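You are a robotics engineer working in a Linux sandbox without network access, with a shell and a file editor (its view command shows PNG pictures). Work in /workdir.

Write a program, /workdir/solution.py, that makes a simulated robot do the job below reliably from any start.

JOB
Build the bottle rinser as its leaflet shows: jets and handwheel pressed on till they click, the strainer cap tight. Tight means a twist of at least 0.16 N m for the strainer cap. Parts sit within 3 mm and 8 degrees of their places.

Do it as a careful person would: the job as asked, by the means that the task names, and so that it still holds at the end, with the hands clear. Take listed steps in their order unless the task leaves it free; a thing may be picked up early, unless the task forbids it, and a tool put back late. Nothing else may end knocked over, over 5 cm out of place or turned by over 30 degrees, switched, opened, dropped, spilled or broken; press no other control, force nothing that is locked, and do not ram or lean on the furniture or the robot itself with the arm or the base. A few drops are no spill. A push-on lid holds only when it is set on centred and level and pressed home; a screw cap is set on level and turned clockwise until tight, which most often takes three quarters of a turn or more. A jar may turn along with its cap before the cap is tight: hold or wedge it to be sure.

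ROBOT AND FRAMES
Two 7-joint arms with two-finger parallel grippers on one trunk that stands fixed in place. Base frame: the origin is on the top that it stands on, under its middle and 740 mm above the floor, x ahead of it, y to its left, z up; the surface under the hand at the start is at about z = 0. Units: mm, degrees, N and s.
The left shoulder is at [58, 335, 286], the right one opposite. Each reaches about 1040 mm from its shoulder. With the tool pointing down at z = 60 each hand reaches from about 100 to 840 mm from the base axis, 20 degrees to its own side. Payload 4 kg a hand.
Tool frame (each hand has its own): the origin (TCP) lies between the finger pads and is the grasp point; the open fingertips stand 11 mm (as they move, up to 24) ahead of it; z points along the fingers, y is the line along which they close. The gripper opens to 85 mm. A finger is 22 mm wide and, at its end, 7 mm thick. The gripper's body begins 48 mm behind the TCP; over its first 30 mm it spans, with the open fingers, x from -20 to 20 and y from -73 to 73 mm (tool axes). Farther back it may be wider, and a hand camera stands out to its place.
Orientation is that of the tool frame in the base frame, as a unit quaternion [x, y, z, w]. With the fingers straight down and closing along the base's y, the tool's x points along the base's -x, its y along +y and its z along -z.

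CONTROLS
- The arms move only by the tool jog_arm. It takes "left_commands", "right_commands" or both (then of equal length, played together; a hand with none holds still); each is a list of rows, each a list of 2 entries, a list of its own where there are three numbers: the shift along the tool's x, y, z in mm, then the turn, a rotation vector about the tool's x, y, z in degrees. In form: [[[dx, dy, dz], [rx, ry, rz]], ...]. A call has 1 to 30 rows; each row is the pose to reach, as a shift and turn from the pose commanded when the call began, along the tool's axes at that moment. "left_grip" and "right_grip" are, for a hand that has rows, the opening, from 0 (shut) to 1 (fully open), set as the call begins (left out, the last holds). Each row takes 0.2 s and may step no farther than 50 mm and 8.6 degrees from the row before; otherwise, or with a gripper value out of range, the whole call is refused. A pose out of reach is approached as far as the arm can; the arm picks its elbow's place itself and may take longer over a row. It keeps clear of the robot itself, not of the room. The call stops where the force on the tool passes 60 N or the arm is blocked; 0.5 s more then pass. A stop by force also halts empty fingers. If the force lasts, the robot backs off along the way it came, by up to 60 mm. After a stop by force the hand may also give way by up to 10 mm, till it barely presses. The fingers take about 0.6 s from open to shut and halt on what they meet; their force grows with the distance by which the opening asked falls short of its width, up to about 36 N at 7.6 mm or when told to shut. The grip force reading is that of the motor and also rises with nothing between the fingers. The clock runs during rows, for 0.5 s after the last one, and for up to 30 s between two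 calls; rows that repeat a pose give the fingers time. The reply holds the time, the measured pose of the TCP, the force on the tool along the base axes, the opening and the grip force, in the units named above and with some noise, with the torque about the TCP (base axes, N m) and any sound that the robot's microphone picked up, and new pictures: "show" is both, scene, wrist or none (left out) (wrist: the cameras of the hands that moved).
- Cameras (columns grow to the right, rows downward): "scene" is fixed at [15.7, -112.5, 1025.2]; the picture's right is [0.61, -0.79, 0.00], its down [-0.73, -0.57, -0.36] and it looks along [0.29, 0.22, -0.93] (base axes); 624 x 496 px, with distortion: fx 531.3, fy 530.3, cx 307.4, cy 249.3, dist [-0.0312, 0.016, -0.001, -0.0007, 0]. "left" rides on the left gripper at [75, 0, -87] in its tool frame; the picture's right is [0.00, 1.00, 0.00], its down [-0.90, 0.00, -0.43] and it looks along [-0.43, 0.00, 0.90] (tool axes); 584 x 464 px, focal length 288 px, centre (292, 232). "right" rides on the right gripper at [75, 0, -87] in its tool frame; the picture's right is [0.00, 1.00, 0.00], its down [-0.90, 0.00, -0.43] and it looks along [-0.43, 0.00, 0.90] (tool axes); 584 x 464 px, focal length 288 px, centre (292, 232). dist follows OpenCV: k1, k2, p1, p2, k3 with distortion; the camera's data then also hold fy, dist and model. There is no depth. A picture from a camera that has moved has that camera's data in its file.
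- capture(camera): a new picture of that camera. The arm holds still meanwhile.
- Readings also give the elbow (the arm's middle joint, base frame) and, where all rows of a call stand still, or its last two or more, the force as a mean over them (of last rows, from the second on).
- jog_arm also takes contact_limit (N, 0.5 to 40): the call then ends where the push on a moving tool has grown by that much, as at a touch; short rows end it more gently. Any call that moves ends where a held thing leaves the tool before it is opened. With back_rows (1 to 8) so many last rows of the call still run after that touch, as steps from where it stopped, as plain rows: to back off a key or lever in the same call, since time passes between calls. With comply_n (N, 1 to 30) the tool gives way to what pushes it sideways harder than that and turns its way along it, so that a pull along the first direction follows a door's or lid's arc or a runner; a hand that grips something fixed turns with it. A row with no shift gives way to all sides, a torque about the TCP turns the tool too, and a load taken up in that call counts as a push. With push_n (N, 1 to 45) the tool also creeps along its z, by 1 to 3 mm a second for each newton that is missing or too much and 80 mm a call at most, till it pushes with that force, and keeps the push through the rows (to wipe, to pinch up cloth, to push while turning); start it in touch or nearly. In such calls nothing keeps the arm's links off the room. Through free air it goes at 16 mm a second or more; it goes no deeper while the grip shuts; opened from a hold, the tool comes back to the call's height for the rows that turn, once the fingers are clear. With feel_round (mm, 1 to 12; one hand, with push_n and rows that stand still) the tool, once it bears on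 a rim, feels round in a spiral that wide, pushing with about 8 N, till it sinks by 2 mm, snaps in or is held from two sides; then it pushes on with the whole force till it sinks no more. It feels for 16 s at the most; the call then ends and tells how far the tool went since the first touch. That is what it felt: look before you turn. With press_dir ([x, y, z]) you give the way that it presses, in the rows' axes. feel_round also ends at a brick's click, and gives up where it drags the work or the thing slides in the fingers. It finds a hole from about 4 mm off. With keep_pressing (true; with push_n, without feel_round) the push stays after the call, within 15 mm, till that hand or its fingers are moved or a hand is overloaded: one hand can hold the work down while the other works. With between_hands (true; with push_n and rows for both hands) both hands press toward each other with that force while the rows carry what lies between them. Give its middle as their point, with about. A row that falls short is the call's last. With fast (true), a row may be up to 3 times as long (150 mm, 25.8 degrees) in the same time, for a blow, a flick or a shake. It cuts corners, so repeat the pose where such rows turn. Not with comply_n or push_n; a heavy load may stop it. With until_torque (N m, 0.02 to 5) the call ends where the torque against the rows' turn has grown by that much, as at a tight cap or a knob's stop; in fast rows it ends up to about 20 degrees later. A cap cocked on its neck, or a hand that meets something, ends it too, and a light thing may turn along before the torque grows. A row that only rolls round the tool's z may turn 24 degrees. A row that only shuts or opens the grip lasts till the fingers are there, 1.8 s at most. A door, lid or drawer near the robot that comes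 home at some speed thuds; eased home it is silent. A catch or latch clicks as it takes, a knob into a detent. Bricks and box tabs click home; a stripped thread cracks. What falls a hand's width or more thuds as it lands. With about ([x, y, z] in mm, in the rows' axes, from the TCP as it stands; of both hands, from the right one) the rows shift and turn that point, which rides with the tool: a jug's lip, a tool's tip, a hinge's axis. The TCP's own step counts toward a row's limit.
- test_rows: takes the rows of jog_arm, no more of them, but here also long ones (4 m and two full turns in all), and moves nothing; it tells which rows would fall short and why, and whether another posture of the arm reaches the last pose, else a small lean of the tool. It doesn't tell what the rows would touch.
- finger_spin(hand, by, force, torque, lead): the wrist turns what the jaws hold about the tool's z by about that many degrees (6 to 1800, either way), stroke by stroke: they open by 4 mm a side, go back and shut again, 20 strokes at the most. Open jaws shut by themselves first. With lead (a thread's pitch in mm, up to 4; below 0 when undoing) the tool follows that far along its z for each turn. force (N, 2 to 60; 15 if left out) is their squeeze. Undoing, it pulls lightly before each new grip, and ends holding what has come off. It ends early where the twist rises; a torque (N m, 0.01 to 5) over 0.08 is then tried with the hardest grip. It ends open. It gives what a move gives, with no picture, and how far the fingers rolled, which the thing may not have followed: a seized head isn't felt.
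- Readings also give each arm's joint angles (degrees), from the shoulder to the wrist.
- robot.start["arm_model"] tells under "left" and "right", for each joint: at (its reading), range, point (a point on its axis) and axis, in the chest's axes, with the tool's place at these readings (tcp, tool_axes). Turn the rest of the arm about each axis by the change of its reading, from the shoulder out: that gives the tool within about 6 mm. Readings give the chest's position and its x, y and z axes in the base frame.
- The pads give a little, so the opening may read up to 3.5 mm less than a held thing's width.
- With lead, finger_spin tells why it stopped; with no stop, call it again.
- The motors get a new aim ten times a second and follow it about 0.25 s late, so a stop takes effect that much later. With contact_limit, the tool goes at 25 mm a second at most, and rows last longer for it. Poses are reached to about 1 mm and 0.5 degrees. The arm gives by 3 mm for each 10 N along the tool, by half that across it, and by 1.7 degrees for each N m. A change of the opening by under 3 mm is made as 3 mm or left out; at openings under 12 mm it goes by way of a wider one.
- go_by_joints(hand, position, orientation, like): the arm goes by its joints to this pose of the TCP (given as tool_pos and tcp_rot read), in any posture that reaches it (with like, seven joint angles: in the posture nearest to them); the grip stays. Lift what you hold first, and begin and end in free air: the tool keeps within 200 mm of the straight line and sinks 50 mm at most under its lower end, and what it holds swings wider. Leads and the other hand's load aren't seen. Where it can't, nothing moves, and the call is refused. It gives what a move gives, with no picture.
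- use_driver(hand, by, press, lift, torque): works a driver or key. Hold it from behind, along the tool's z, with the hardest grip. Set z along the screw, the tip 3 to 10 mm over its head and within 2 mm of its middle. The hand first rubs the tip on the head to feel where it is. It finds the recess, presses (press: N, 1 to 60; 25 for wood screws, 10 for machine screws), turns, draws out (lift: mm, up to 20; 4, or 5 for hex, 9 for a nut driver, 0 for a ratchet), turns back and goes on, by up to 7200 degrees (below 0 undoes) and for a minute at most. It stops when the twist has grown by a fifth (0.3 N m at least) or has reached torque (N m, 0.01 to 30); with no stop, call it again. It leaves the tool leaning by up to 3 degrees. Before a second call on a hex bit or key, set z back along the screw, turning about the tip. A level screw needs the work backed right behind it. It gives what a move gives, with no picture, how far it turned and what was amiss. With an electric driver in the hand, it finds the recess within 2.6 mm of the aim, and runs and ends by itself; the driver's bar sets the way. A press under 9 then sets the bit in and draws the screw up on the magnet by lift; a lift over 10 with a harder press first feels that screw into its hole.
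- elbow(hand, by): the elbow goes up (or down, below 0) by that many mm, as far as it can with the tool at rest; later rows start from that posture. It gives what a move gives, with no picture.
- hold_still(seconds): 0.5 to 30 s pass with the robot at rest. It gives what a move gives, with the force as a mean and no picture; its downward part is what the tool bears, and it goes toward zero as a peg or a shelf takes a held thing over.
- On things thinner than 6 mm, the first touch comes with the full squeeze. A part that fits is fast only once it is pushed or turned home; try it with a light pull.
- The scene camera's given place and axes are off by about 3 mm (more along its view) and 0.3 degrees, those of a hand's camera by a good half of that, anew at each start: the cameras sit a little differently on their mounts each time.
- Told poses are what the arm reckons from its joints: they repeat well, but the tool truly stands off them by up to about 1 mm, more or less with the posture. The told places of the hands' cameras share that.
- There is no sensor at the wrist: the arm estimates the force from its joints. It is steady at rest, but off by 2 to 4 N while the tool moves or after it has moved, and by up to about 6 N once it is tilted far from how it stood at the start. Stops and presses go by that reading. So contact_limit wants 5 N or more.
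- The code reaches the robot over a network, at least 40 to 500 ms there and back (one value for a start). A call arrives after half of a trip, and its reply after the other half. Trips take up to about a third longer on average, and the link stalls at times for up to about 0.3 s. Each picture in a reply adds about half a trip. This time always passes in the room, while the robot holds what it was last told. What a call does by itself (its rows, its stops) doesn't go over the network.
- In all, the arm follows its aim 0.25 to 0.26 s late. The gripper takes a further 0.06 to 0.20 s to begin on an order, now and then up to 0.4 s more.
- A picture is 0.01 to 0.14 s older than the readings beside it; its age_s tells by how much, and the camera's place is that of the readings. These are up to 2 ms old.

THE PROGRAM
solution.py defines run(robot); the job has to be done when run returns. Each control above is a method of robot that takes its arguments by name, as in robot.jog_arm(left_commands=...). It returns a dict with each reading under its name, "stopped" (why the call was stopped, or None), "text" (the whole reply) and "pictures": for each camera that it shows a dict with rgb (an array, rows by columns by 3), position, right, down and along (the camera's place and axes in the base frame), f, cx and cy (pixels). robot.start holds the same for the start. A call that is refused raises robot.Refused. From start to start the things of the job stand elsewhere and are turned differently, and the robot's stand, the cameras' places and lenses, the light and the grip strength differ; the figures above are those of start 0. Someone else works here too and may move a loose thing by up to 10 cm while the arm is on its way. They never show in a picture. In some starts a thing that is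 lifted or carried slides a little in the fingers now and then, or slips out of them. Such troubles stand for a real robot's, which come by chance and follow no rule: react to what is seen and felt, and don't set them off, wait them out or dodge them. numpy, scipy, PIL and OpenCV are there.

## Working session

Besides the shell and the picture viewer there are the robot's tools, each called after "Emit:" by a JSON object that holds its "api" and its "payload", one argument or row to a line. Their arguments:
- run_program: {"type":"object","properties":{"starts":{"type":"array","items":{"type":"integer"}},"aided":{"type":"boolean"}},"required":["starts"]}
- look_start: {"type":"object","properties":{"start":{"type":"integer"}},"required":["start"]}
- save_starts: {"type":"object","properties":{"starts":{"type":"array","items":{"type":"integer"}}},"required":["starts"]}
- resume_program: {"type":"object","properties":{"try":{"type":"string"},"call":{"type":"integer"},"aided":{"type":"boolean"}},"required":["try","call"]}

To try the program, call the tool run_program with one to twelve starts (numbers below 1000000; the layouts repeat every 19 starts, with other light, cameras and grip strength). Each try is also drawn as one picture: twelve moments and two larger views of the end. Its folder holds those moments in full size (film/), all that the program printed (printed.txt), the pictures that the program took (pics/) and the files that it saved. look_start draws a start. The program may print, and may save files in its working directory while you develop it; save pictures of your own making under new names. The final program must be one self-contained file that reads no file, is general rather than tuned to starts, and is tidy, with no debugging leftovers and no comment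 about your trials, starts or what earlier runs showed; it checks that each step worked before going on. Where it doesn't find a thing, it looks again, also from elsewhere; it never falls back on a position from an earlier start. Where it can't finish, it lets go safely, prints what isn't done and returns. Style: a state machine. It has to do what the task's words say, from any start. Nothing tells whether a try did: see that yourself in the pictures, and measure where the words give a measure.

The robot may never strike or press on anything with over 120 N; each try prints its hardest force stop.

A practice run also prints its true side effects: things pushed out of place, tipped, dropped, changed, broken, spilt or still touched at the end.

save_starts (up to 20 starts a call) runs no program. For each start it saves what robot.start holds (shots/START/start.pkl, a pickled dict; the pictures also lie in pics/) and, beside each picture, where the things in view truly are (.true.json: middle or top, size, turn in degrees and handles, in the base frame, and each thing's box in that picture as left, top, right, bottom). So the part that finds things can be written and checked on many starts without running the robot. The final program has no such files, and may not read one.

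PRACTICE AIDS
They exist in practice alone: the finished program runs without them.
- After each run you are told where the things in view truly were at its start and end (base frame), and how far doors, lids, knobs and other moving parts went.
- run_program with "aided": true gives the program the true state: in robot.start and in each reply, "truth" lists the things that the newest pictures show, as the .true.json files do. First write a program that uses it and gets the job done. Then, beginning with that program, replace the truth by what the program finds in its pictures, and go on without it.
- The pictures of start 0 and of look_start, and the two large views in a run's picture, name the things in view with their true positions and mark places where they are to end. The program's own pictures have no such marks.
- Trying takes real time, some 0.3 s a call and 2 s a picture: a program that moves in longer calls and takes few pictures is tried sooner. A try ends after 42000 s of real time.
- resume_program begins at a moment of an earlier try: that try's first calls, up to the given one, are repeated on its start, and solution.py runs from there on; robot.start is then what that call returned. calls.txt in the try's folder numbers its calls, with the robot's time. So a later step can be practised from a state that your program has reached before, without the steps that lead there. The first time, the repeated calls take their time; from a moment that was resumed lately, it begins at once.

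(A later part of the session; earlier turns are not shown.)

```bash
cd /workdir && cat src/e_plan.py
```

```text
# ---------------------------------------------------------------- planning

# width, shut: the part's width where it is gripped, and the opening asked to hold it.
# band, heights, contact: the stretch of its axis that has this width, places to grip, and the wanted length of contact.
# pitch, spread: the best slant of the hand against it, and a slant by which that may well be missed. A ring is held
# so that the camera looks down its bore, since an error in depth then does no harm.
# mouth, entered, home: the level of its foot over the plate when on its seat's rim, when let go, and when fitted.
Spec = namedtuple("Spec", "width shut band heights contact pitch spread mouth entered home")
SPECS = {"strainer": Spec(17.6, 14.0, (1, 33), (19, 24, 28), 10, 8, 45, 22.4, 8.0, 1.0),
         "cap": Spec(34.6, 28.0, (1, 26), (13, 18), 15, 0, 45, 22.4, 19.0, 12.5),
         "handwheel": Spec(35.6, 28.0, (10, 22), (16,), 11, 0, 45, 19.7, 14.0, 10.0),
         "seal": Spec(34.0, 32.3, (0.5, 8.5), (4.5,), 7, 28, 16, 12.4, 11.0, 0.0),
         "cone": Spec(52.0, 48.0, (12.5, 28), (20,), 13, 10, 30, 12.4, 9.0, 9.0),
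         "jet": Spec(13.6, 0.0, (17, 74), (30, 36, 58, 62), 20, 0, 25, 12.4, 4.4, 3.0)}
# How much wider the fingers open to let go of a part, and how wide they open while a jet changes hands.
RELEASE, HANDOVER = 9.0, 42.0
SPINS = turn(UP, np.arange(0.0, 360.0, 10.0))
BOOM = np.linspace((30, 0, 100, 45), (-130, 0, 780, 55), 14)

Choice = namedtuple("Choice", "cost index pos rot q")
Grasp = namedtuple("Grasp", "cost part pos rot q opening purpose")


class Trouble(Exception):
    """Something didn't go as planned."""


def shell(boxes, step):
    """Points on the faces of boxes."""
    points = []
    for low, high in boxes:
        lines = [np.linspace(a, b, int(np.ceil((b - a) / step)) + 1) for a, b in zip(low, high)]
        grid = np.stack(np.meshgrid(*lines), -1).reshape(-1, 3)
        points.append(grid[(np.isclose(grid, low) | np.isclose(grid, high)).any(1)])
    return np.concatenate(points)


@functools.lru_cache(maxsize=None)
def gripper(width, opened):
    """Points (tool frame) on the fingers and on the rest of the hand, as it opens from one width to another."""
    boxes = finger_boxes(width, opened)
    fingers = [0, 1, 5, 6]
    return shell(boxes[fingers], 3.5), shell(np.concatenate([np.delete(boxes, fingers, 0), WRIST_BOXES]), 8.0)


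@functools.lru_cache(maxsize=None)
def holds(kind):
    """Ways to hold a part, in groups: pitch, height, the part's axes and the places of its foot (tool frame), costs."""
    spec, groups = SPECS[kind], []
    tip = finger_reach(spec.width)
    spots = np.array([(x, 0, tip - depth) for x in (0, -3, 3, -5.5, 5.5, -7.5, 7.5)
                      for depth in (0.8, 1.6, 2.4, 3.5, 5, 6.5, 8, 10, 13, 17)])
    line = np.arange(spec.band[0] + 0.25, spec.band[1], 0.5)
    for pitch in range(-100, 101, 10):
        rot = tool_axes(0.0, pitch).T
        for height in spec.heights:
            feet = spots - height * rot[:, 2]
            x, _, z = np.moveaxis(feet[:, None] + line[:, None] * rot[:, 2], 2, 0)
            inside = np.minimum(11 - np.abs(x), np.minimum(tip - z, z - tip + 37))
            length = 0.5 * (inside > 0).sum(1)
            cost = (4 * np.maximum(0, 1 - length / spec.contact) + 0.3 * np.maximum(0, min(6, spec.contact / 2) - inside.max(1))
                    + 0.03 * np.abs(spots[:, 0]))
            good = length > 0.5 * spec.contact
            groups.append((pitch, height, rot, feet[good], cost[good]))
    return groups


def for_seating(kind, pitch, height):
    """The cost of a hold for putting a part on its seat. A jet goes in well only when it is held by its top."""
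    spec = SPECS[kind]
    if pitch < -60 or kind == "jet" and (abs(pitch) > 30 or height < 50):
        return np.inf
    return ((pitch - spec.pitch) / spec.spread) ** 2 + 0.5 * (pitch < -20) + 6.0 * (pitch > 75)


def for_passing(kind, pitch, height):
    return 1.5 if kind == "jet" and abs(pitch) >= 60 and height < 50 else np.inf


def for_moving(kind, pitch, height):
    return 0.1 * min(for_seating(kind, pitch, height), 5.0)


def taking(held):
    """The pose (in the holding tool's frame) at which the other hand can take a held jet by its top, or None."""
    width = SPECS["jet"].width
    rot = frame(-held.axis, UP)
    points = np.concatenate(gripper(width, HANDOVER))[:, None] @ rot.T
    low, high = np.moveaxis(np.concatenate([finger_boxes(width, HANDOVER), WRIST_BOXES]), 1, 0)
    for height in range(48, 63, 2):
        pos = held.at((0, 0, height + finger_reach(width)))
        if not ((pos + points > low - 6) & (pos + points < high + 6)).all(2).any():
            return Choice(0.2 * (height - 48), None, pos, rot, None)
    return None


def spun(thing, rot):
    """The tool's axes, over all spins about a part's axis, when the part has the given axes in the tool's frame."""
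    return frame(thing.axis, UP) @ SPINS @ rot.T


def way_in(rot):
    """The direction, as near to upward as can be, from which open fingers come down over a part."""
    return unit(UP - rot[2, 1] * rot[:, 1])


class Planner:
    """Plans for one arm, clear of the terrain, of the camera's boom and of the other arm."""

    # For the fingers and for the rest of the hand: the least height over the terrain, and the cost of coming
    # within each radius of it. Within the first radius, that height may be missed by GRAZE at the most.
    GRAZE = 2.0
    MARGINS = ((1.4, ((0, 6.0), (2, 3.0), (4, 1.0), (8, 0.4))), (4.0, ((6, 6.0), (10, 1.5), (16, 0.5))))

    def __init__(self, arm, other, terrain, floor, firm=None):
        """The hand travels above the level floor. firm is what it must not touch, if less than the whole terrain."""
        self.arm, self.chain, self.terrain, self.floor, self.firm = arm, arm.chain, terrain, floor, firm or terrain
        self.obstacles = np.concatenate([BOOM, other.chain.balls(other.q)[0], other.column()])

    def crowding(self, body, pos, rot):
        """The cost of the hand's nearness to things, for a batch of poses; endless where it meets firm ones."""
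        cost = np.zeros(len(pos))
        for points, (least, grades) in zip(body, self.MARGINS):
            world = pos[:, None] + points @ rot.transpose(0, 2, 1)
            cells, level = Terrain.cells(world), world[..., 2] - least
            cost[(level + self.GRAZE < self.firm.widened(grades[0][0])[cells]).any(1)] = np.inf
            for radius, price in grades:
                cost += price * (level < self.terrain.widened(radius)[cells]).any(1)
            cost += np.minimum(3 * np.maximum(0, (self.terrain.heights[cells] - level).max(1)), 10)
        return cost

    def room(self, q):
        """How far the arm's links keep from everything, for a batch of postures."""
        balls = self.chain.balls(q)
        links = balls[:, :Chain.LINKS]
        over = (links[..., 2] - links[..., 3] - self.terrain.height(links, 44)).min(1)
        apart = np.linalg.norm(balls[:, :, None, :3] - self.obstacles[:, :3], axis=3)
        return np.minimum(over, (apart - balls[..., 3:] - self.obstacles[:, 3]).min((1, 2)))

    def posture(self, pos, rot):
        """The best posture for a pose and its cost, which is endless if there is none."""
        q = self.chain.postures(pos, rot)
        if not len(q):
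            return None, np.inf
        room, margin, places = self.room(q), self.chain.margin(q), self.chain.forward(q)[0]
        cost = (np.maximum(0, 680 - places[:, 3, 2]) / 300 + (np.maximum(0, 16 - margin) / 9) ** 2
                + np.maximum(0, 50 - room) / 30 + 0.6 * (q[:, 5] < 0) + 0.6 * (q[:, 1] < -10)
                + np.abs(q[:, [0, 2, 4]]).sum(1) / 700 + np.abs(q - self.arm.q).max(1) / 500)
        behind_boom = ((places[:, :6, 0] < 130) & (self.arm.side * places[:, :6, 1] < 130)).any(1)
        cost[(room < 8) | (margin < 3) | behind_boom | (np.abs(q[:, 0]) > 120)] = np.inf
        for shunned in self.arm.shunned:
            cost[np.abs(q - shunned).max(1) < 25] = np.inf
        return q[cost.argmin()], cost.min()

    def choose(self, pos, rot, prior, body, further=None):
        """The cheapest of many tool poses, or None. further(index, posture) gives a cost that is slow to reckon."""
        order = np.argsort(prior)
        best, queue = Choice(np.inf, *[None] * 4), []
        for start in range(0, len(order), 24):
            batch = order[start:start + 24]
            for cost, index in zip(prior[batch] + self.crowding(body, pos[batch], rot[batch]), batch):
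                heapq.heappush(queue, (cost, index))
            floor = prior[order[start + 24]] if start + 24 < len(order) else np.inf
            while queue and queue[0][0] <= floor and queue[0][0] < best.cost - 0.5:
                cost, index = heapq.heappop(queue)
                q, strain = self.posture(pos[index], rot[index])
                cost += strain
                if further and cost < best.cost:
                    cost += further(index, q)
                if cost < best.cost:
                    best = Choice(cost, index, pos[index], rot[index], q)
            if floor >= best.cost - 0.5:
                break
        return best if best.cost < np.inf else None

    def lift(self, points, pos, rot, least, way=UP):
        """How far from a pose, along a way, points of the tool's frame stand well clear of the terrain."""
        lifts = np.arange(least, 180.0, 4.0)
        return lifts[np.argmax(self.clears(points, pos + lifts[:, None] * way, rot[None], 6, 13))]

    def shifted(self, q, pos, rot, rounds=6):
        """The posture that the arm comes to on a short way from q to a pose, or None if it can't."""
        q, miss = self.chain.follow(q, pos, rot, rounds)
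        return q[0] if miss[0] < 1 and self.chain.margin(q)[0] > 1 and self.room(q)[0] > 0 else None

    def vantage(self, point, depth, side, hint):
        """A pose, turned about like the hint, from which the hand's camera shows a point well."""
        pitches = np.repeat((-50, -35, -20, 0, 15, 30, 45), 24)
        rot = tool_axes(np.tile(np.arange(0.0, 360.0, 15.0), 7), pitches)
        pos = point - rot @ (49 - 0.3 * depth, side, depth)
        prior = angle(rot[..., 1], hint[:, 1]) / 120 + ((pitches - 8) / 30) ** 2
        width = int(self.arm.width)
        points = np.concatenate(gripper(width, width))
        return self.choose(pos, rot, prior, gripper(width, width),
                           lambda i, q: 0.0 if self.clears(points, pos[[i]], rot[[i]], 10, 16)[0] else np.inf)

    def placing(self, held, goals):
        """A pose that brings a held part to one of the goals, given with their costs; index tells which."""
        width = SPECS[held.kind].width
        rot = np.concatenate([spun(goal, frame(held.axis)) for goal, _ in goals])
        pos = np.repeat([goal.pos for goal, _ in goals], len(SPINS), 0) - rot @ held.pos
        prior = np.repeat([cost for _, cost in goals], len(SPINS)) + 3 * np.abs(rot[:, 2, 1]) + 0.5 * (1 + rot[:, 2, 2])
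        usable = np.flatnonzero((rot[:, 2, 2] < 0.2) & (np.abs(rot[:, 2, 1]) < 0.5))
        pos, rot = pos[usable], rot[usable]
        best = self.choose(pos, rot, prior[usable], gripper(width, width + RELEASE),
                           lambda i, q: np.inf if self.shifted(q, pos[i] + 70 * UP, rot[i]) is None else 0.0)
        return best and best._replace(index=usable[best.index] // len(SPINS))

    def upright(self, point, width, opened, axis):
        """A pose, fingers down, with the fingertips at a point; they close the way that an axis leans."""
        rot = SPINS @ tool_axes(0.0)
        pos = np.tile(point + finger_reach(width) * UP, (len(rot), 1))
        return self.choose(pos, rot, 8 * np.abs(rot[:, :, 0] @ axis), gripper(width, opened))

    def grips(self, part, opening, purpose, noise):
        """Tool poses at which the fingertips go round a part, each with its cost and with how the part is then held."""
        options, tip = [], finger_reach(SPECS[part.kind].width)
        corners = np.array([(x, y * (opening / 2 + 7.5), tip) for x in (-11, 11) for y in (-1, 1)])
        for pitch, height, axes, feet, costs in holds(part.kind):
            rots, bias = spun(part, axes), purpose(part.kind, pitch, height)
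            for rot in rots[(rots[:, 2, 2] < -0.25) & (np.abs(rots[:, 2, 1]) < 0.8) & (bias < np.inf)]:
                places = part.pos - feet @ rot.T
                world = places[:, None] + corners @ rot.T
                free = np.flatnonzero((world[..., 2] > self.firm.height(world)).all(1))
                lean = (angle(rot[:, 2], -UP) / 50) ** 2 + abs(rot[2, 1]) + bias + noise()
                low = world[..., 2].min(1) < self.firm.height(world).max(1) + 1.4
                options += [(places[i], rot, costs[i] + lean, Thing(part.kind, feet[i], axes))
                            for i in free[np.argsort((costs + low)[free])[:3]]]
        return options

    def grasp(self, part, purpose, onward, noise):
        """The best grasp of a part for a purpose, or None. onward(held) chooses the pose that is to follow."""
        width, found, placings = SPECS[part.kind].width, [], {}
        for gap, price in ((9.0, 0.0), (5.0, 0.8), (2.5, 2.5)):
            options = self.grips(part, width + 2 * gap, purpose, noise)
            if not options:
                continue
            pos, rot, prior, helds = (np.array(column) for column in zip(*options))
            if found and found[-1].cost < price + prior.min() + 1.5:
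                break
            body = gripper(width, width + 2 * gap)

            def further(i, q):
                path = pos[i] + np.array([8.0, 18.0, 30.0, 60.0])[:, None] * way_in(rot[i])
                if self.shifted(q, path[-1], rot[i]) is None:
                    return np.inf
                key = (*np.round(helds[i].axis, 2), *np.round(helds[i].pos / 4))
                if key not in placings:
                    placings[key] = onward(helds[i])
                swept = self.crowding(body, path, np.tile(rot[i], (len(path), 1, 1))).max()
                return 0.3 * swept + (placings[key].cost if placings[key] else np.inf)

            best = self.choose(pos, rot, prior + price, body, further)
            if best:
                found.append(Grasp(best.cost, part, best.pos, best.rot, best.q, width + 2 * gap, purpose))
        return min(found, key=lambda grasp: grasp.cost, default=None)

    def clears(self, points, pos, rot, radius, height):
        world = pos[:, None] + points @ rot.transpose(0, 2, 1)
        return (world[..., 2] > np.maximum(self.terrain.height(world, radius), self.floor) + height).all(1)

    def leg_cost(self, points, start, end):
        """What a move by the joints costs beyond its length: endless if it would meet something or stray."""
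        q = np.linspace(start, end, int(np.abs(end - start).max() / 2.5) + 3)
        places, _, rot = self.chain.forward(q)
        pos = places[:, 7]
        if (segment_distance(pos, pos[0], pos[-1]).max() > 170 or pos[:, 2].min() < min(pos[0, 2], pos[-1, 2]) - 35
                or self.room(q)[1:].min() < 0 or not self.clears(points, pos, rot, 4, 4)[1:].all()):
            return np.inf
        gone = np.abs(q - start).max(1)
        midway = np.minimum(gone, gone[-1] - gone) > 7
        return 0.0 if self.clears(points, pos[midway], rot[midway], 18, 16).all() else 150.0

    def route(self, points, goal, banned):
        """Postures by which the arm can go from where it is to a goal posture, or None."""
        start = self.chain.follow(self.arm.q, self.arm.pos, self.arm.rot)[0][0]
        nodes = [start, goal]
        ends = self.chain.forward(nodes)[0][:, 7]
        for share in (0.0, 0.25, 0.5, 0.75, 1.0):
            q = start + share * (goal - start)
            rot = self.chain.forward(q)[2][0]
            level = ends[0] + share * (ends[1] - ends[0])
            level[2] = max(level[2], 130.0 * (0 < share < 1))
            nodes += [self.shifted(q, level + lift * UP, rot, 12) for lift in (40, 100, 190)]
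        rest = self.posture(self.arm.rest, tool_axes(90.0 * self.arm.side))[0]
        nodes += [] if rest is None else [np.append(rest[:6], roll) for roll in (start[6], goal[6])]
        nodes = [node for node in nodes if node is not None]
        queue, reached = [(0.0, (0,), True)], set()
        while queue:
            cost, path, checked = heapq.heappop(queue)
            if path[-1] in reached or cost == np.inf:
                continue
            if not checked:
                leg = nodes[path[-2]], nodes[path[-1]]
                if not any(np.abs(np.subtract(leg, other)).max() < 3 for other in banned):
                    heapq.heappush(queue, (cost + self.leg_cost(points, *leg), path, True))
                continue
            if path[-1] == 1:
                return [nodes[index] for index in path]
            reached.add(path[-1])
            for index, node in enumerate(nodes):
                heapq.heappush(queue, (cost + 15 + np.abs(node - nodes[path[-1]]).max(), path + (index,), False))
        return None
```

```bash
cd /workdir && sed -n 322,420p src/f_task.py; cat devwrap.py; cat mk; cat tmp/pp.py
```

```text
                           if step.done and step.kind not in ("strainer", "jet")])

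    def calibrate(self):
        """Corrects the place of the hand's camera by pictures of the base, and returns them."""
        arm, views = self.arm, []
        for yaw, pitch in ((0, 0), (90, 0), (150, -20), (30, -30), (-70, 0)):
            rot = tool_axes(yaw * arm.side, pitch)
            pos = self.base.pos - rot @ (30.0, 0.0, 120.0)
            pose = self.planner().choose(pos[None], rot[None], np.zeros(1), gripper(85, 85))
            if pose:
                self.travel(pose.pos, pose.rot, pose.q)
                views.append(self.look())
        self.base = fit(self.base, views, (20, 20, 3, 0.05, 0.05, 5), (6, 6, 4, 4, 3, 3, 2, 2, 2, 2), calibrate=True)
        arm.calibrated = True
        return views

    def locate_base(self, views, others):
        """Measures the base anew; tells whether it still stands where it stood."""
        jets = [part for part in self.bench.fitted.values() if part.kind == "jet"]
        base, others = Thing("base", self.base.pos, self.base.rot, self.assembly()), [*others, *jets]
        base = fit(base, views, (3, 3, 1.5, 0.15, 0.15, 1), (5, 4, 3, 2, 2, 1.5), others=others)
        base.score = np.mean([agreement(base, view, others)[0] for view in views])
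        self.outdated = base.score < 0.2 or np.linalg.norm(base.pos - self.bench.base.pos) > 6
        if self.outdated:
            return False
        self.base = base
        # A cone lies loose until a jet holds it; one that doesn't show any more has to be seen to again.
        for step in self.steps:
            if step.done and step.kind == "cone" and all(step.miss(base, jet)[0] > 20 for jet in jets):
                looks = [agreement(step.seat(base, step.spec.home), view, others, hues=HUES) for view in views]
                step.done = max((score for score, share in looks if share > 0.75), default=1.0) > 0.26
        return True

    def check_hold(self, give=0.0):
        """Measures how the held part sits in the fingers, and returns the picture."""
        arm, view = self.arm, self.look()
        held = held_pose(arm.held, view, [self.bench.terrain()], give)
        if not arm.gripping() and not (held.kind == "seal" and held.score > 0.33):
            arm.held, self.lost = None, arm.pos if arm.slipped is None else arm.slipped
            raise Trouble(f"the {held.kind} isn't in the fingers")
        arm.held, arm.slipped = held, None
        return view

    def lower(self, level, **options):
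        """Moves the held part straight to a level over its seat."""
        self.arm.glide(*self.arm.carrying(self.step.seat(self.base, level)), **options)

    def entered(self):
        """Whether the held part has got past its seat's rim."""
        spec = self.step.spec
        offset, level = self.step.miss(self.base, self.arm.load())
        return offset < 6 and level < (spec.mouth + spec.entered) / 2 + 1

    def put_back(self, part):
        part.score, part.setbacks = SURE[part.kind], self.part.setbacks
        self.bench.loose.append(part)

    def resting_places(self, kind, axes):
        """Goals on free spots for a part with one of the axes, which are given with their costs."""
        skin = SHAPES[kind].skin - SHAPES[kind].middle
        return [(Thing.about(kind, spot + (lift - (skin @ frame(axis)[2]).min()) * UP, axis), cost + 0.4 * lift)
                for spot in self.bench.free_spots(self.arm.pos, self.arm.side) for axis, cost in axes for lift in (0.5, 8)]

    def restaging(self, kind):
        """Goals from which a part can be taken anew: standing if it can stand, or else as nearly lying as can be."""
        slopes = ((-0.085, 5.0), (0.5, 9.0)) if kind == "jet" else ((0.0, 5.0),)
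        lying = [(unit(way + slope * UP), cost) for way in heading(np.arange(0.0, 360.0, 60.0)) for slope, cost in slopes]
        return self.resting_places(kind, lying + [(UP, 0.0)] * (kind != "jet"))

    def wedged(self, part):
        """A seal that sits askew on a boss needs a grip that squashes it, and can't be put on so."""
        return part.kind == "seal" and self.bench.on_base(part) and part.centre[2] > PLATE_Z + 10

    def plan_grasp(self):
        part, step = self.part, self.step
        random = np.random.default_rng(part.setbacks)
        firm = Terrain(self.bench.fixed, self.bench.fitted.values()) if part.setbacks >= 4 else None
        planner = self.planner(part, firm)
        ends = [part, part.flipped()] if part.kind in REVERSIBLE and part.axis[2] < 0.7 else [part]

        def best(*plans):
            grasps = [planner.grasp(end, *plan, lambda: random.uniform(0, min(part.setbacks, 3)))
                      for end in ends for plan in plans]
            return min(filter(None, grasps), key=lambda grasp: grasp.cost, default=None)

        seat = [(step.seat(self.base, step.spec.entered), 0.0)]
        wanted = part.kind == step.kind and not self.wedged(part)
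        direct = wanted and best((for_seating, lambda held: planner.placing(held, seat)), (for_passing, taking))
        if direct and (direct.cost < 9 or part.setbacks):
            return direct
        spots = self.restaging(part.kind)
        restaged = best((for_moving, lambda held: planner.placing(held, spots)))
        return restaged if not direct or restaged and restaged.cost + 4 < direct.cost else direct

    # ------------------------------------------------------------ states

    def survey(self):
        """Looks over the whole bench with both hands' cameras."""
        if self.surveys == 6:


# ================================================================ DEV WRAPPER (not part of the final program)
import pickle, time, traceback, sys
_KN={'cup seal':'seal','neck cone':'cone','mesh strainer':'strainer','spray jet':'jet','strainer cap':'cap','valve handwheel':'handwheel'}
np.set_printoptions(precision=1,suppress=True,linewidth=200)
ONLY=()
_LOG=[]; _S=dict(n=0,truth=[],t=0,file=None)
def _log(*a):
    line=' '.join(str(x) for x in a); _LOG.append(line)
    if _S['file']: _S['file'].write('%4d %6.1f %s\n'%(_S['n'],_S['t'],line)); _S['file'].flush()
def _err(th):
    tt=[t for t in _S['truth'] if _KN.get(t['name'])==th.kind]
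    if not tt: return ''
    t=min(tt,key=lambda t:np.linalg.norm(th.centre-t['centre']))
    return 'err %s tilt %d/%d'%(th.centre-t['centre'],round(angle(th.axis,UP)),t['tilt'])
class _Rec:
    def __init__(s,robot):
        s.robot=robot; s.start=robot.start; s.Refused=robot.Refused; s.calls=[]
    def __getattr__(s,name):
        def call(**k):
            _S['n']+=1
            try: r=getattr(s.robot,name)(**k)
            except s.Refused as e:
                s.calls.append((name,k,'REFUSED '+str(e))); _log('   REFUSED',name,str(e)[:200]); raise
            s.calls.append((name,k,{a:(b if a!='pictures' else {c:{x:y for x,y in p.items() if x!='rgb'} for c,p in b.items()}) for a,b in r.items()}))
            if r.get('truth') and name=='capture': _S['truth']=r['truth']
            _S['t']=r.get('t',_S['t'])
            if name!='capture':
                h=k.get('hand') or ('left' if 'left_commands' in k else 'right')
                ex=[l[:110] for l in r['text'].split('\n') if not l.startswith(('left_','right_','chest','t:','left joints','right joints','hardest','stops so'))]
                o={a:(round(b,2) if isinstance(b,float) else b) for a,b in k.items() if a not in('hand','like','position','orientation','press_dir','about') and not a.endswith('commands')}
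                _log('     ',name[:3],h[0],o or '',r[h+'_tool_pos'],'F',r[h+'_ft_force'],'w',r[h+'_gripper_width'],ex or '')
            return r
        return call
def _wrap(owner,name,after):
    get=(lambda:owner[name]) if isinstance(owner,dict) else (lambda:getattr(owner,name))
    f=get()
    def g(*a,**k):
        t0=time.process_time(); r=f(*a,**k); after(r,time.process_time()-t0,*a); return r
    if isinstance(owner,dict): owner[name]=g
    else: setattr(owner,name,g)
def _state(name):
    f=getattr(Job,name)
    def g(s):
        _log(name.upper(),s.arm.name,s.step and s.step.kind,s.step and s.step.place)
        _S.setdefault('count',{}); _S['count'][name]=_S['count'].get(name,0)+1
        if _S.get('hook'): _S['hook'](s,name)
        try: return f(s)
        except Trouble as e:
            _log('!! TROUBLE',e); raise
    setattr(Job,name,g)
for _st in State:
    if _st is not State.DONE: _state(_st.name.lower())
_wrap(Job,'plan_grasp',lambda g,dt,s:_log('   part',s.part.centre,'%.2f'%s.part.score,_err(s.part),'setbacks',s.part.setbacks,'| grasp',g and ('%.1f'%g.cost,g.purpose.__name__[4:8],g.opening,'lean %d'%angle(g.rot[:,2],-UP),str(g.part.seen_from(g.pos,g.rot).pos)),'%.1fs'%dt))
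_wrap(globals(),'held_pose',lambda h,dt,old,v,*a:_log('   held',h.pos,'pitch %.1f'%np.degrees(np.arctan2(h.axis[0],-h.axis[2])),'d',h.pos-old.pos,'%.1f'%angle(h.axis,old.axis),'score %.2f'%h.score,_err(h.moved(v.tool_pos,v.tool_rot)),'%.1fs'%dt))
_wrap(globals(),'seated_pose',lambda p,dt,home,*a:_log('   seated',p.pos-home.pos,'tilt %.1f'%angle(p.axis,UP),'score %.2f'%p.score,_err(p),'%.1fs'%dt))
_wrap(Job,'locate_base',lambda ok,dt,s,*a:_log('   base',ok,s.base.pos,'yaw %.2f'%np.degrees(np.arctan2(s.base.rot[1,0],s.base.rot[0,0])),'score %.2f'%s.base.score))
_wrap(Job,'calibrate',lambda v,dt,s:_log('   calibrated',len(v),s.arm.mount[:3],np.degrees(s.arm.mount[3:]).round(2).tolist(),s.base.pos))
_wrap(Bench,'update',lambda r,dt,b,*a:_log('   update',{k:b.lacking(k) for k in COUNTS if b.lacking(k)},'%.1fs'%dt,*([(p.kind[:4],p.centre.round().astype(int).tolist(),round(p.score,2)) for p in b.loose] if len(a)<2 else [])))
def run(robot):
    rec=_Rec(robot); _S['file']=open('log.txt','w'); t0=time.time()
    try:
        job=Job(rec)
        if ONLY: job.steps=[x for x in job.steps if x.kind in ONLY]
        job.run()
    except Exception:
        _log(traceback.format_exc()); print(traceback.format_exc()[-900:])
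    finally:
        pickle.dump(({k:v for k,v in robot.start.items() if k!='pictures'},rec.calls),open('calls.pkl','wb'))
        print('calls',_S['n'],'t',_S['t'],'real %d cpu %d'%(time.time()-t0,time.process_time()),_S.get('count'))
#!/bin/bash
cd /workdir
if [ "$1" = final ]; then cat src/*.py > solution.py; else cat src/*.py devwrap.py > solution.py; fi
python3 -m py_compile solution.py && wc -l solution.py
import pickle,numpy as np,glob,sys,re,os
np.set_printoptions(precision=0,suppress=True,linewidth=200)
pat=os.environ.get('R','015')
for run in sorted(glob.glob(f'runs/{pat}*')):
    try: s,c=pickle.load(open(f'{run}/calls.pkl','rb'))
    except Exception: continue
    st={}
    for l in open(run+'/log.txt'):
        m=re.match(r' *(\d+) +\S+ ([A-Z_]+) \w+ (\w+)',l)
        if m: st[int(m[1])]=(m[2],m[3])
    out={};cur=None;prevk=None
    for i,(n,k,r) in enumerate(c):
        if i in st: cur=(st[i],i)
        if k.get('push_n') and not isinstance(r,str):
            h='left' if 'left_commands' in k else 'right'; p=c[i-1][2]; d=np.array(r[h+'_tool_pos'])-p[h+'_tool_pos']
            t='%s%d:%.0f'%('f' if k.get('feel_round') else '',k['push_n'],-d[2])+('*' if 'snap' in r['text'].split('heard')[-1] and 'heard' in r['text'] else '')+('!' if '60 N (' in r['text'] else '')
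            if cur[0][1]=='seal': t+='w%.0f'%r[h+'_gripper_width']
            out.setdefault(cur[0][1],{}).setdefault(cur,[]).append(t)
    print(run[5:],' || '.join(k+' '+' | '.join(('S ' if kk[0][0]=='SECURE' and k!='seal' else '')+' '.join(x) for kk,x in v.items()) for k,v in out.items()))
```

```bash
cd /workdir && R=015 python3 - < tmp/pp.py | head -150
```

```text
015_start0 handwheel 30:8* || seal 32:2w24 39:16w25 45:1w26 | 39:13w25 45:16w25 | 32:2w24 39:19w25 45:1w26 | 39:8w24 | 32:2w24 39:1w25 45:28w26 | 32:4!w23 39:11w24 || jet f15:7 30:4* | f15:5 30:5* | f15:5 30:4* | f15:6 30:4*
015_start1 handwheel 30:3* || seal 32:13w24 | 32:2w24 39:25w24 | 32:13w23 | 32:14w24 || jet f15:6 30:1 38:6* | f15:6 30:5* | f15:5 30:5* | f15:4 30:5*
015_start16 handwheel 30:9* || seal 32:13w24 | 32:13w23 | 32:14w24 | 32:15w24 || jet f15:4 30:4* | f15:6 30:4* | 30:8* | f15:6 30:5*
015_start5 handwheel 30:2* || seal 32:3w24 39:13w24 | 32:14w23 | 32:14w23 | 32:12w24 39:11w24 || jet 30:5* | f15:6 30:5* | f15:6 30:5* | f15:6 30:5*
015_start7 strainer f9:19 || handwheel 30:2* || seal 32:14w23 | 32:13w25 | 32:14w23 | 32:3w24 39:13w24 || jet 30:9* | f15:6 30:5* | f15:5 30:4* | f15:6 30:5*
```

```bash
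cd /workdir && cat lg; grep -n "SECURE.*seal" runs/015_start0/log.txt; grep -n "SECURE.*seal" runs/015_start5/log.txt
```

```text
#!/bin/bash
# lg RUN from to : compact log;  B=1 brief (no jogs without stops, no base lines)
d=/workdir/runs/$1; [ -d $d ] || d=$(ls -d /workdir/runs/$1* | head -1)
awk -v a=${2:-0} -v b=${3:-99999} '$1>=a && $1<=b' $d/log.txt | grep -v "^ *[0-9]* *[0-9.]*       go_ [lr]  \[.*w [0-9.]* $" | sed -e "s/'contact_limit': /cl/; s/'[a-z]*_grip': /grip/; s/ (\(left\|right\) hand)//; s/the force on the tool changed by.*/touch/; s/the [a-z]* tool went since the first touch/went/; s/it sank and bears.*/sank/; s/the held thing left the tool.*/LEFT/; s/stopped in row/row/; s/   */ /g; s/^ //" | { if [ -n "$B" ]; then grep -v "jog [lr].* w [0-9.]* $" | grep -v " base True\| update {} [0-9.]*s$\| CHOOSE \| CARRY \| INSPECT \| RECOVER "; else cat; fi; } | cut -d' ' -f1,3- | cut -c1-${W:-170}
187: 171  446.2 SECURE right seal [43.  70.8]
206: 188  471.5 SECURE right seal [43.  70.8]
258: 231  537.5 SECURE left seal [ 43.  -15.2]
278: 249  562.9 SECURE left seal [ 43.  -15.2]
327: 289  622.8 SECURE left seal [-43.  -15.2]
381: 334  691.9 SECURE left seal [-43.   70.8]
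204: 183  442.5 SECURE right seal [43.  70.8]
254: 224  498.8 SECURE left seal [ 43.  -15.2]
302: 263  556.5 SECURE left seal [-43.  -15.2]
351: 303  612.9 SECURE left seal [-43.   70.8]
```

```bash
cd /workdir && awk '/SECURE.*seal/{p=1} /EXAMINE/{if(p){print; getline; while($0 !~ /seated/){getline}; print; p=0}} p' runs/015_start0/log.txt | cut -c1-200 | grep -v "  go_" | head -90
```

```text
 171  446.2 SECURE right seal [43.  70.8]
 172  447.8       jog r {'right_grip': 0.27} [310.9, 68.1, 140.5] F [-2.3, 0.7, -1.1] w 22.8 
 174  450.2    base True [327.8  -0.3  40. ] yaw -0.29 score 0.76
 175  452.0       jog r {'contact_limit': 10} [372.2, 69.7, 89.2] F [-2.7, 1.4, 1.0] w 22.8 
 176  453.9       jog r {'contact_limit': 7} [370.5, 70.2, 83.1] F [-2.7, 0.3, 3.1] w 23.2 ['stopped in row 7 (right hand): the force on the tool changed by as much as was asked; the commanded pose no
 177  456.1       jog r {'push_n': 32} [371.3, 71.6, 80.6] F [-7.0, -3.0, 32.0] w 24.4 
 178  457.9       jog r  [371.5, 71.2, 82.6] F [-2.2, 0.0, 3.0] w 23.2 ['stopped in row 3 (right hand): the held thing left the tool; the commanded pose is now the measured one']
 179  459.1       jog r  [372.0, 76.3, 96.2] F [-0.7, 2.7, -0.5] w 22.8 
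 180  461.3       jog r {'push_n': 39} [372.2, 77.7, 80.2] F [-7.8, -5.7, 38.2] w 24.8 
 181  462.7       jog r  [372.1, 77.1, 81.1] F [-3.0, -4.1, 8.2] w 24.0 
 182  464.9       jog r {'push_n': 45} [372.4, 79.0, 80.0] F [-9.5, -10.6, 44.5] w 25.6 
 183  466.3       jog r  [372.3, 79.3, 81.5] F [-2.9, -4.3, 9.4] w 24.0 
 184  467.4       jog r  [372.9, 82.0, 98.8] F [-0.3, 1.2, -0.9] w 22.8 
 184  467.4 EXAMINE right seal [43.  70.8]
 188  471.5    seated [0.2 0.2 7. ] tilt 7.2 score 0.96 err [ 0.   0.1 -0.3] tilt 7/11 0.1s
 188  471.5 SECURE right seal [43.  70.8]
 189  472.7       jog r {'right_grip': 0.27} [326.2, 30.6, 141.4] F [-1.8, 0.8, 1.3] w 22.8 
 191  476.9    base True [327.5  -0.6  39.8] yaw -0.03 score 0.84
 192  478.6       jog r {'contact_limit': 10} [370.2, 69.4, 85.9] F [-2.4, 1.4, 1.9] w 22.8 
 193  480.6       jog r {'contact_limit': 7} [369.8, 69.4, 80.9] F [-3.1, 1.1, 3.1] w 23.2 ['stopped in row 7 (right hand): the force on the tool changed by as much as was asked; the commanded pose no
 194  482.7       jog r {'push_n': 39} [371.1, 68.7, 68.2] F [-7.5, -9.2, 34.4] w 24.8 
 195  484.7       jog r  [371.8, 69.9, 70.4] F [-1.9, 3.2, 2.3] w 23.2 ['stopped in row 3 (right hand): the held thing left the tool; the commanded pose is now the measured one']
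 196  485.8       jog r  [371.8, 69.6, 83.2] F [-2.1, 2.5, 0.3] w 22.8 
 197  488.0       jog r {'push_n': 45} [372.9, 69.7, 67.7] F [-9.1, -12.2, 45.3] w 25.2 
 198  490.1       jog r  [372.9, 70.0, 70.5] F [-1.9, 2.0, 3.0] w 23.2 ['stopped in row 4 (right hand): the held thing left the tool; the commanded pose is now the measured one']
 199  491.5       jog r  [373.5, 71.0, 88.6] F [-2.6, 1.3, -1.4] w 22.8 
 200  492.7       jog r  [374.4, 70.2, 108.6] F [-1.5, 1.9, 0.3] w 22.8 
 200  492.7 EXAMINE right seal [43.  70.8]
 204  496.0    seated [ 0.4  0.7 -1.7] tilt 4.1 score 0.96 err [-0.  -0.3 -0.1] tilt 4/0 0.1s
 231  537.5 SECURE left seal [ 43.  -15.2]
 232  539.0       jog l {'left_grip': 0.27} [328.0, -57.2, 139.6] F [-1.0, 1.3, -0.3] w 22.8 
 234  541.0    base True [329.6  -1.   37.6] yaw -0.19 score 0.82
 235  542.5       jog l {'contact_limit': 10} [371.3, -16.2, 87.3] F [-1.5, 1.6, 0.6] w 22.8 
 236  544.4       jog l {'contact_limit': 7} [371.8, -16.5, 82.6] F [-0.5, 0.7, 2.0] w 22.8 ['stopped in row 6 (left hand): the force on the tool changed by as much as was asked; the commanded pose no
 237  546.6       jog l {'push_n': 32} [373.7, -18.2, 80.3] F [-4.3, 6.1, 31.4] w 24.0 
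 238  548.5       jog l  [373.5, -18.2, 82.3] F [0.3, 2.4, 2.6] w 22.8 ['stopped in row 3 (left hand): the held thing left the tool; the commanded pose is now the measured one']
 239  549.7       jog l  [375.9, -20.1, 94.2] F [-0.9, 0.0, -2.0] w 22.8 
 240  551.9       jog l {'push_n': 39} [375.3, -20.5, 75.3] F [-8.4, 6.7, 39.1] w 24.8 
 241  553.4       jog l  [374.8, -20.1, 75.7] F [-4.1, 4.4, 5.9] w 23.2 
 242  555.5       jog l {'push_n': 45} [376.2, -21.1, 74.9] F [-9.5, 11.0, 43.9] w 25.6 
 243  556.9       jog l  [375.2, -20.3, 75.0] F [-4.7, 5.0, 8.8] w 23.6 
 244  558.1       jog l  [377.1, -22.7, 93.6] F [-0.4, 0.4, -1.3] w 22.8 
 244  558.1 EXAMINE left seal [ 43.  -15.2]
 249  562.9    seated [-0.3 -0.4  4.4] tilt 1.1 score 0.96 err [ 2.2 -0.9 -2. ] tilt 1/9 0.1s
 249  562.9 SECURE left seal [ 43.  -15.2]
 250  564.0       jog l {'left_grip': 0.27} [312.5, -20.1, 139.4] F [-0.8, -0.1, 0.9] w 22.8 
 252  568.6    base True [329.8  -1.2  36.8] yaw -0.17 score 0.80
 253  570.5       jog l {'contact_limit': 10} [372.0, -16.8, 81.2] F [-1.9, 1.0, 1.0] w 22.4 
 254  572.4       jog l {'contact_limit': 7} [372.2, -16.6, 76.5] F [-0.4, 0.9, 0.5] w 22.8 ['stopped in row 6 (left hand): the force on the tool changed by as much as was asked; the commanded pose no
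 255  574.6       jog l {'push_n': 39} [373.2, -18.7, 68.1] F [-6.0, 7.1, 39.3] w 24.0 
 256  576.0       jog l  [373.5, -18.5, 69.5] F [-2.2, 3.4, 7.2] w 23.2 
 257  576.9       jog l  [374.4, -19.5, 82.6] F [-1.0, 1.2, -0.9] w 22.8 ['stopped in row 3 (left hand): the held thing left the tool; the commanded pose is now the measured one']
 258  577.8       jog l  [373.5, -18.4, 89.6] F [-0.9, 1.6, -1.0] w 22.8 
 258  577.8 EXAMINE left seal [ 43.  -15.2]
 263  582.9    seated [ 0.  -0.8 -0. ] tilt 1.3 score 0.97 err [ 1.7 -1.7 -1.5] tilt 1/0 0.1s
 289  622.8 SECURE left seal [-43.  -15.2]
 290  624.3       jog l {'left_grip': 0.27} [336.0, -48.2, 139.8] F [-2.0, 1.1, 0.8] w 22.8 
 292  630.2    base True [329.5  -2.   36.9] yaw -0.19 score 0.76
 293  631.8       jog l {'contact_limit': 10} [285.3, -17.4, 87.9] F [-1.6, 0.7, 1.3] w 22.8 
 294  633.7       jog l {'contact_limit': 7} [285.3, -17.6, 82.6] F [-1.0, 2.1, 1.6] w 23.2 ['stopped in row 6 (left hand): the force on the tool changed by as much as was asked; the commanded pose no
 295  635.9       jog l {'push_n': 32} [286.0, -19.4, 80.6] F [-5.0, 4.9, 32.1] w 24.0 
 296  637.1       jog l  [286.3, -18.8, 81.3] F [-2.4, 4.0, 6.2] w 23.6 
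 297  639.2       jog l {'push_n': 39} [286.3, -20.4, 80.3] F [-8.3, 9.1, 40.2] w 24.8 
 298  641.0       jog l  [286.5, -19.3, 82.1] F [-0.8, 2.6, 3.4] w 23.2 ['stopped in row 3 (left hand): the held thing left the tool; the commanded pose is now the measured one']
 299  642.1       jog l  [285.2, -21.3, 95.9] F [-0.3, 1.1, -1.7] w 22.8 
 300  644.3       jog l {'push_n': 45} [287.9, -21.2, 68.1] F [-2.9, 8.3, 35.8] w 25.6 
 301  645.5       jog l  [288.0, -21.3, 69.0] F [-3.1, 5.5, 11.3] w 26.0 
 302  646.6       jog l  [288.6, -23.7, 88.3] F [-0.3, 1.9, -0.4] w 22.8 ['stopped in row 4 (left hand): the held thing left the tool; the commanded pose is now the measured one']
 303  647.6       jog l  [288.4, -21.9, 97.4] F [-0.1, 0.9, -1.1] w 22.8 
 303  647.6 EXAMINE left seal [-43.  -15.2]
 307  651.9    seated [-0.4 -0.4  0.8] tilt 1.8 score 0.98 err [ 2.3 -1.9 -1. ] tilt 2/3 0.1s
 334  691.9 SECURE left seal [-43.   70.8]
 335  693.5       jog l {'left_grip': 0.27} [339.7, 96.6, 138.8] F [-0.7, -0.3, 0.5] w 22.8 
 337  696.4    base True [329.2  -1.2  35.8] yaw -0.70 score 0.81
 338  698.0       jog l {'contact_limit': 10} [287.2, 70.7, 87.5] F [-2.1, 1.6, 0.7] w 22.8 
 339  699.7       jog l {'contact_limit': 7} [287.1, 69.4, 82.4] F [-0.5, 2.0, 0.5] w 22.8 ['stopped in row 5 (left hand): the force on the tool changed by as much as was asked; the commanded pose now
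 340  701.2       jog l {'push_n': 32} [287.3, 69.5, 78.6] F [0.0, 1.8, -0.6] w 22.8 ['stopped in row 5 (left hand): the force on the tool passed its limit at 60 N (the readings are from after the ']
 341  702.0       jog l  [287.2, 69.6, 78.8] F [0.1, 1.8, -0.6] w 22.8 
 342  704.1       jog l {'push_n': 39} [287.8, 69.5, 67.9] F [-3.4, 7.7, 38.3] w 24.0 
 343  705.3       jog l  [287.9, 69.1, 69.7] F [-3.7, 1.5, 5.4] w 23.2 
 344  706.7       jog l  [289.2, 69.2, 96.3] F [-0.9, 0.0, -0.6] w 22.8 
 344  706.7 EXAMINE left seal [-43.   70.8]
 348  710.3    seated [ 0.8 -0.8 -2.3] tilt 5.7 score 0.97 err [ 1.8 -0.4 -1.7] tilt 6/0 0.1s
```

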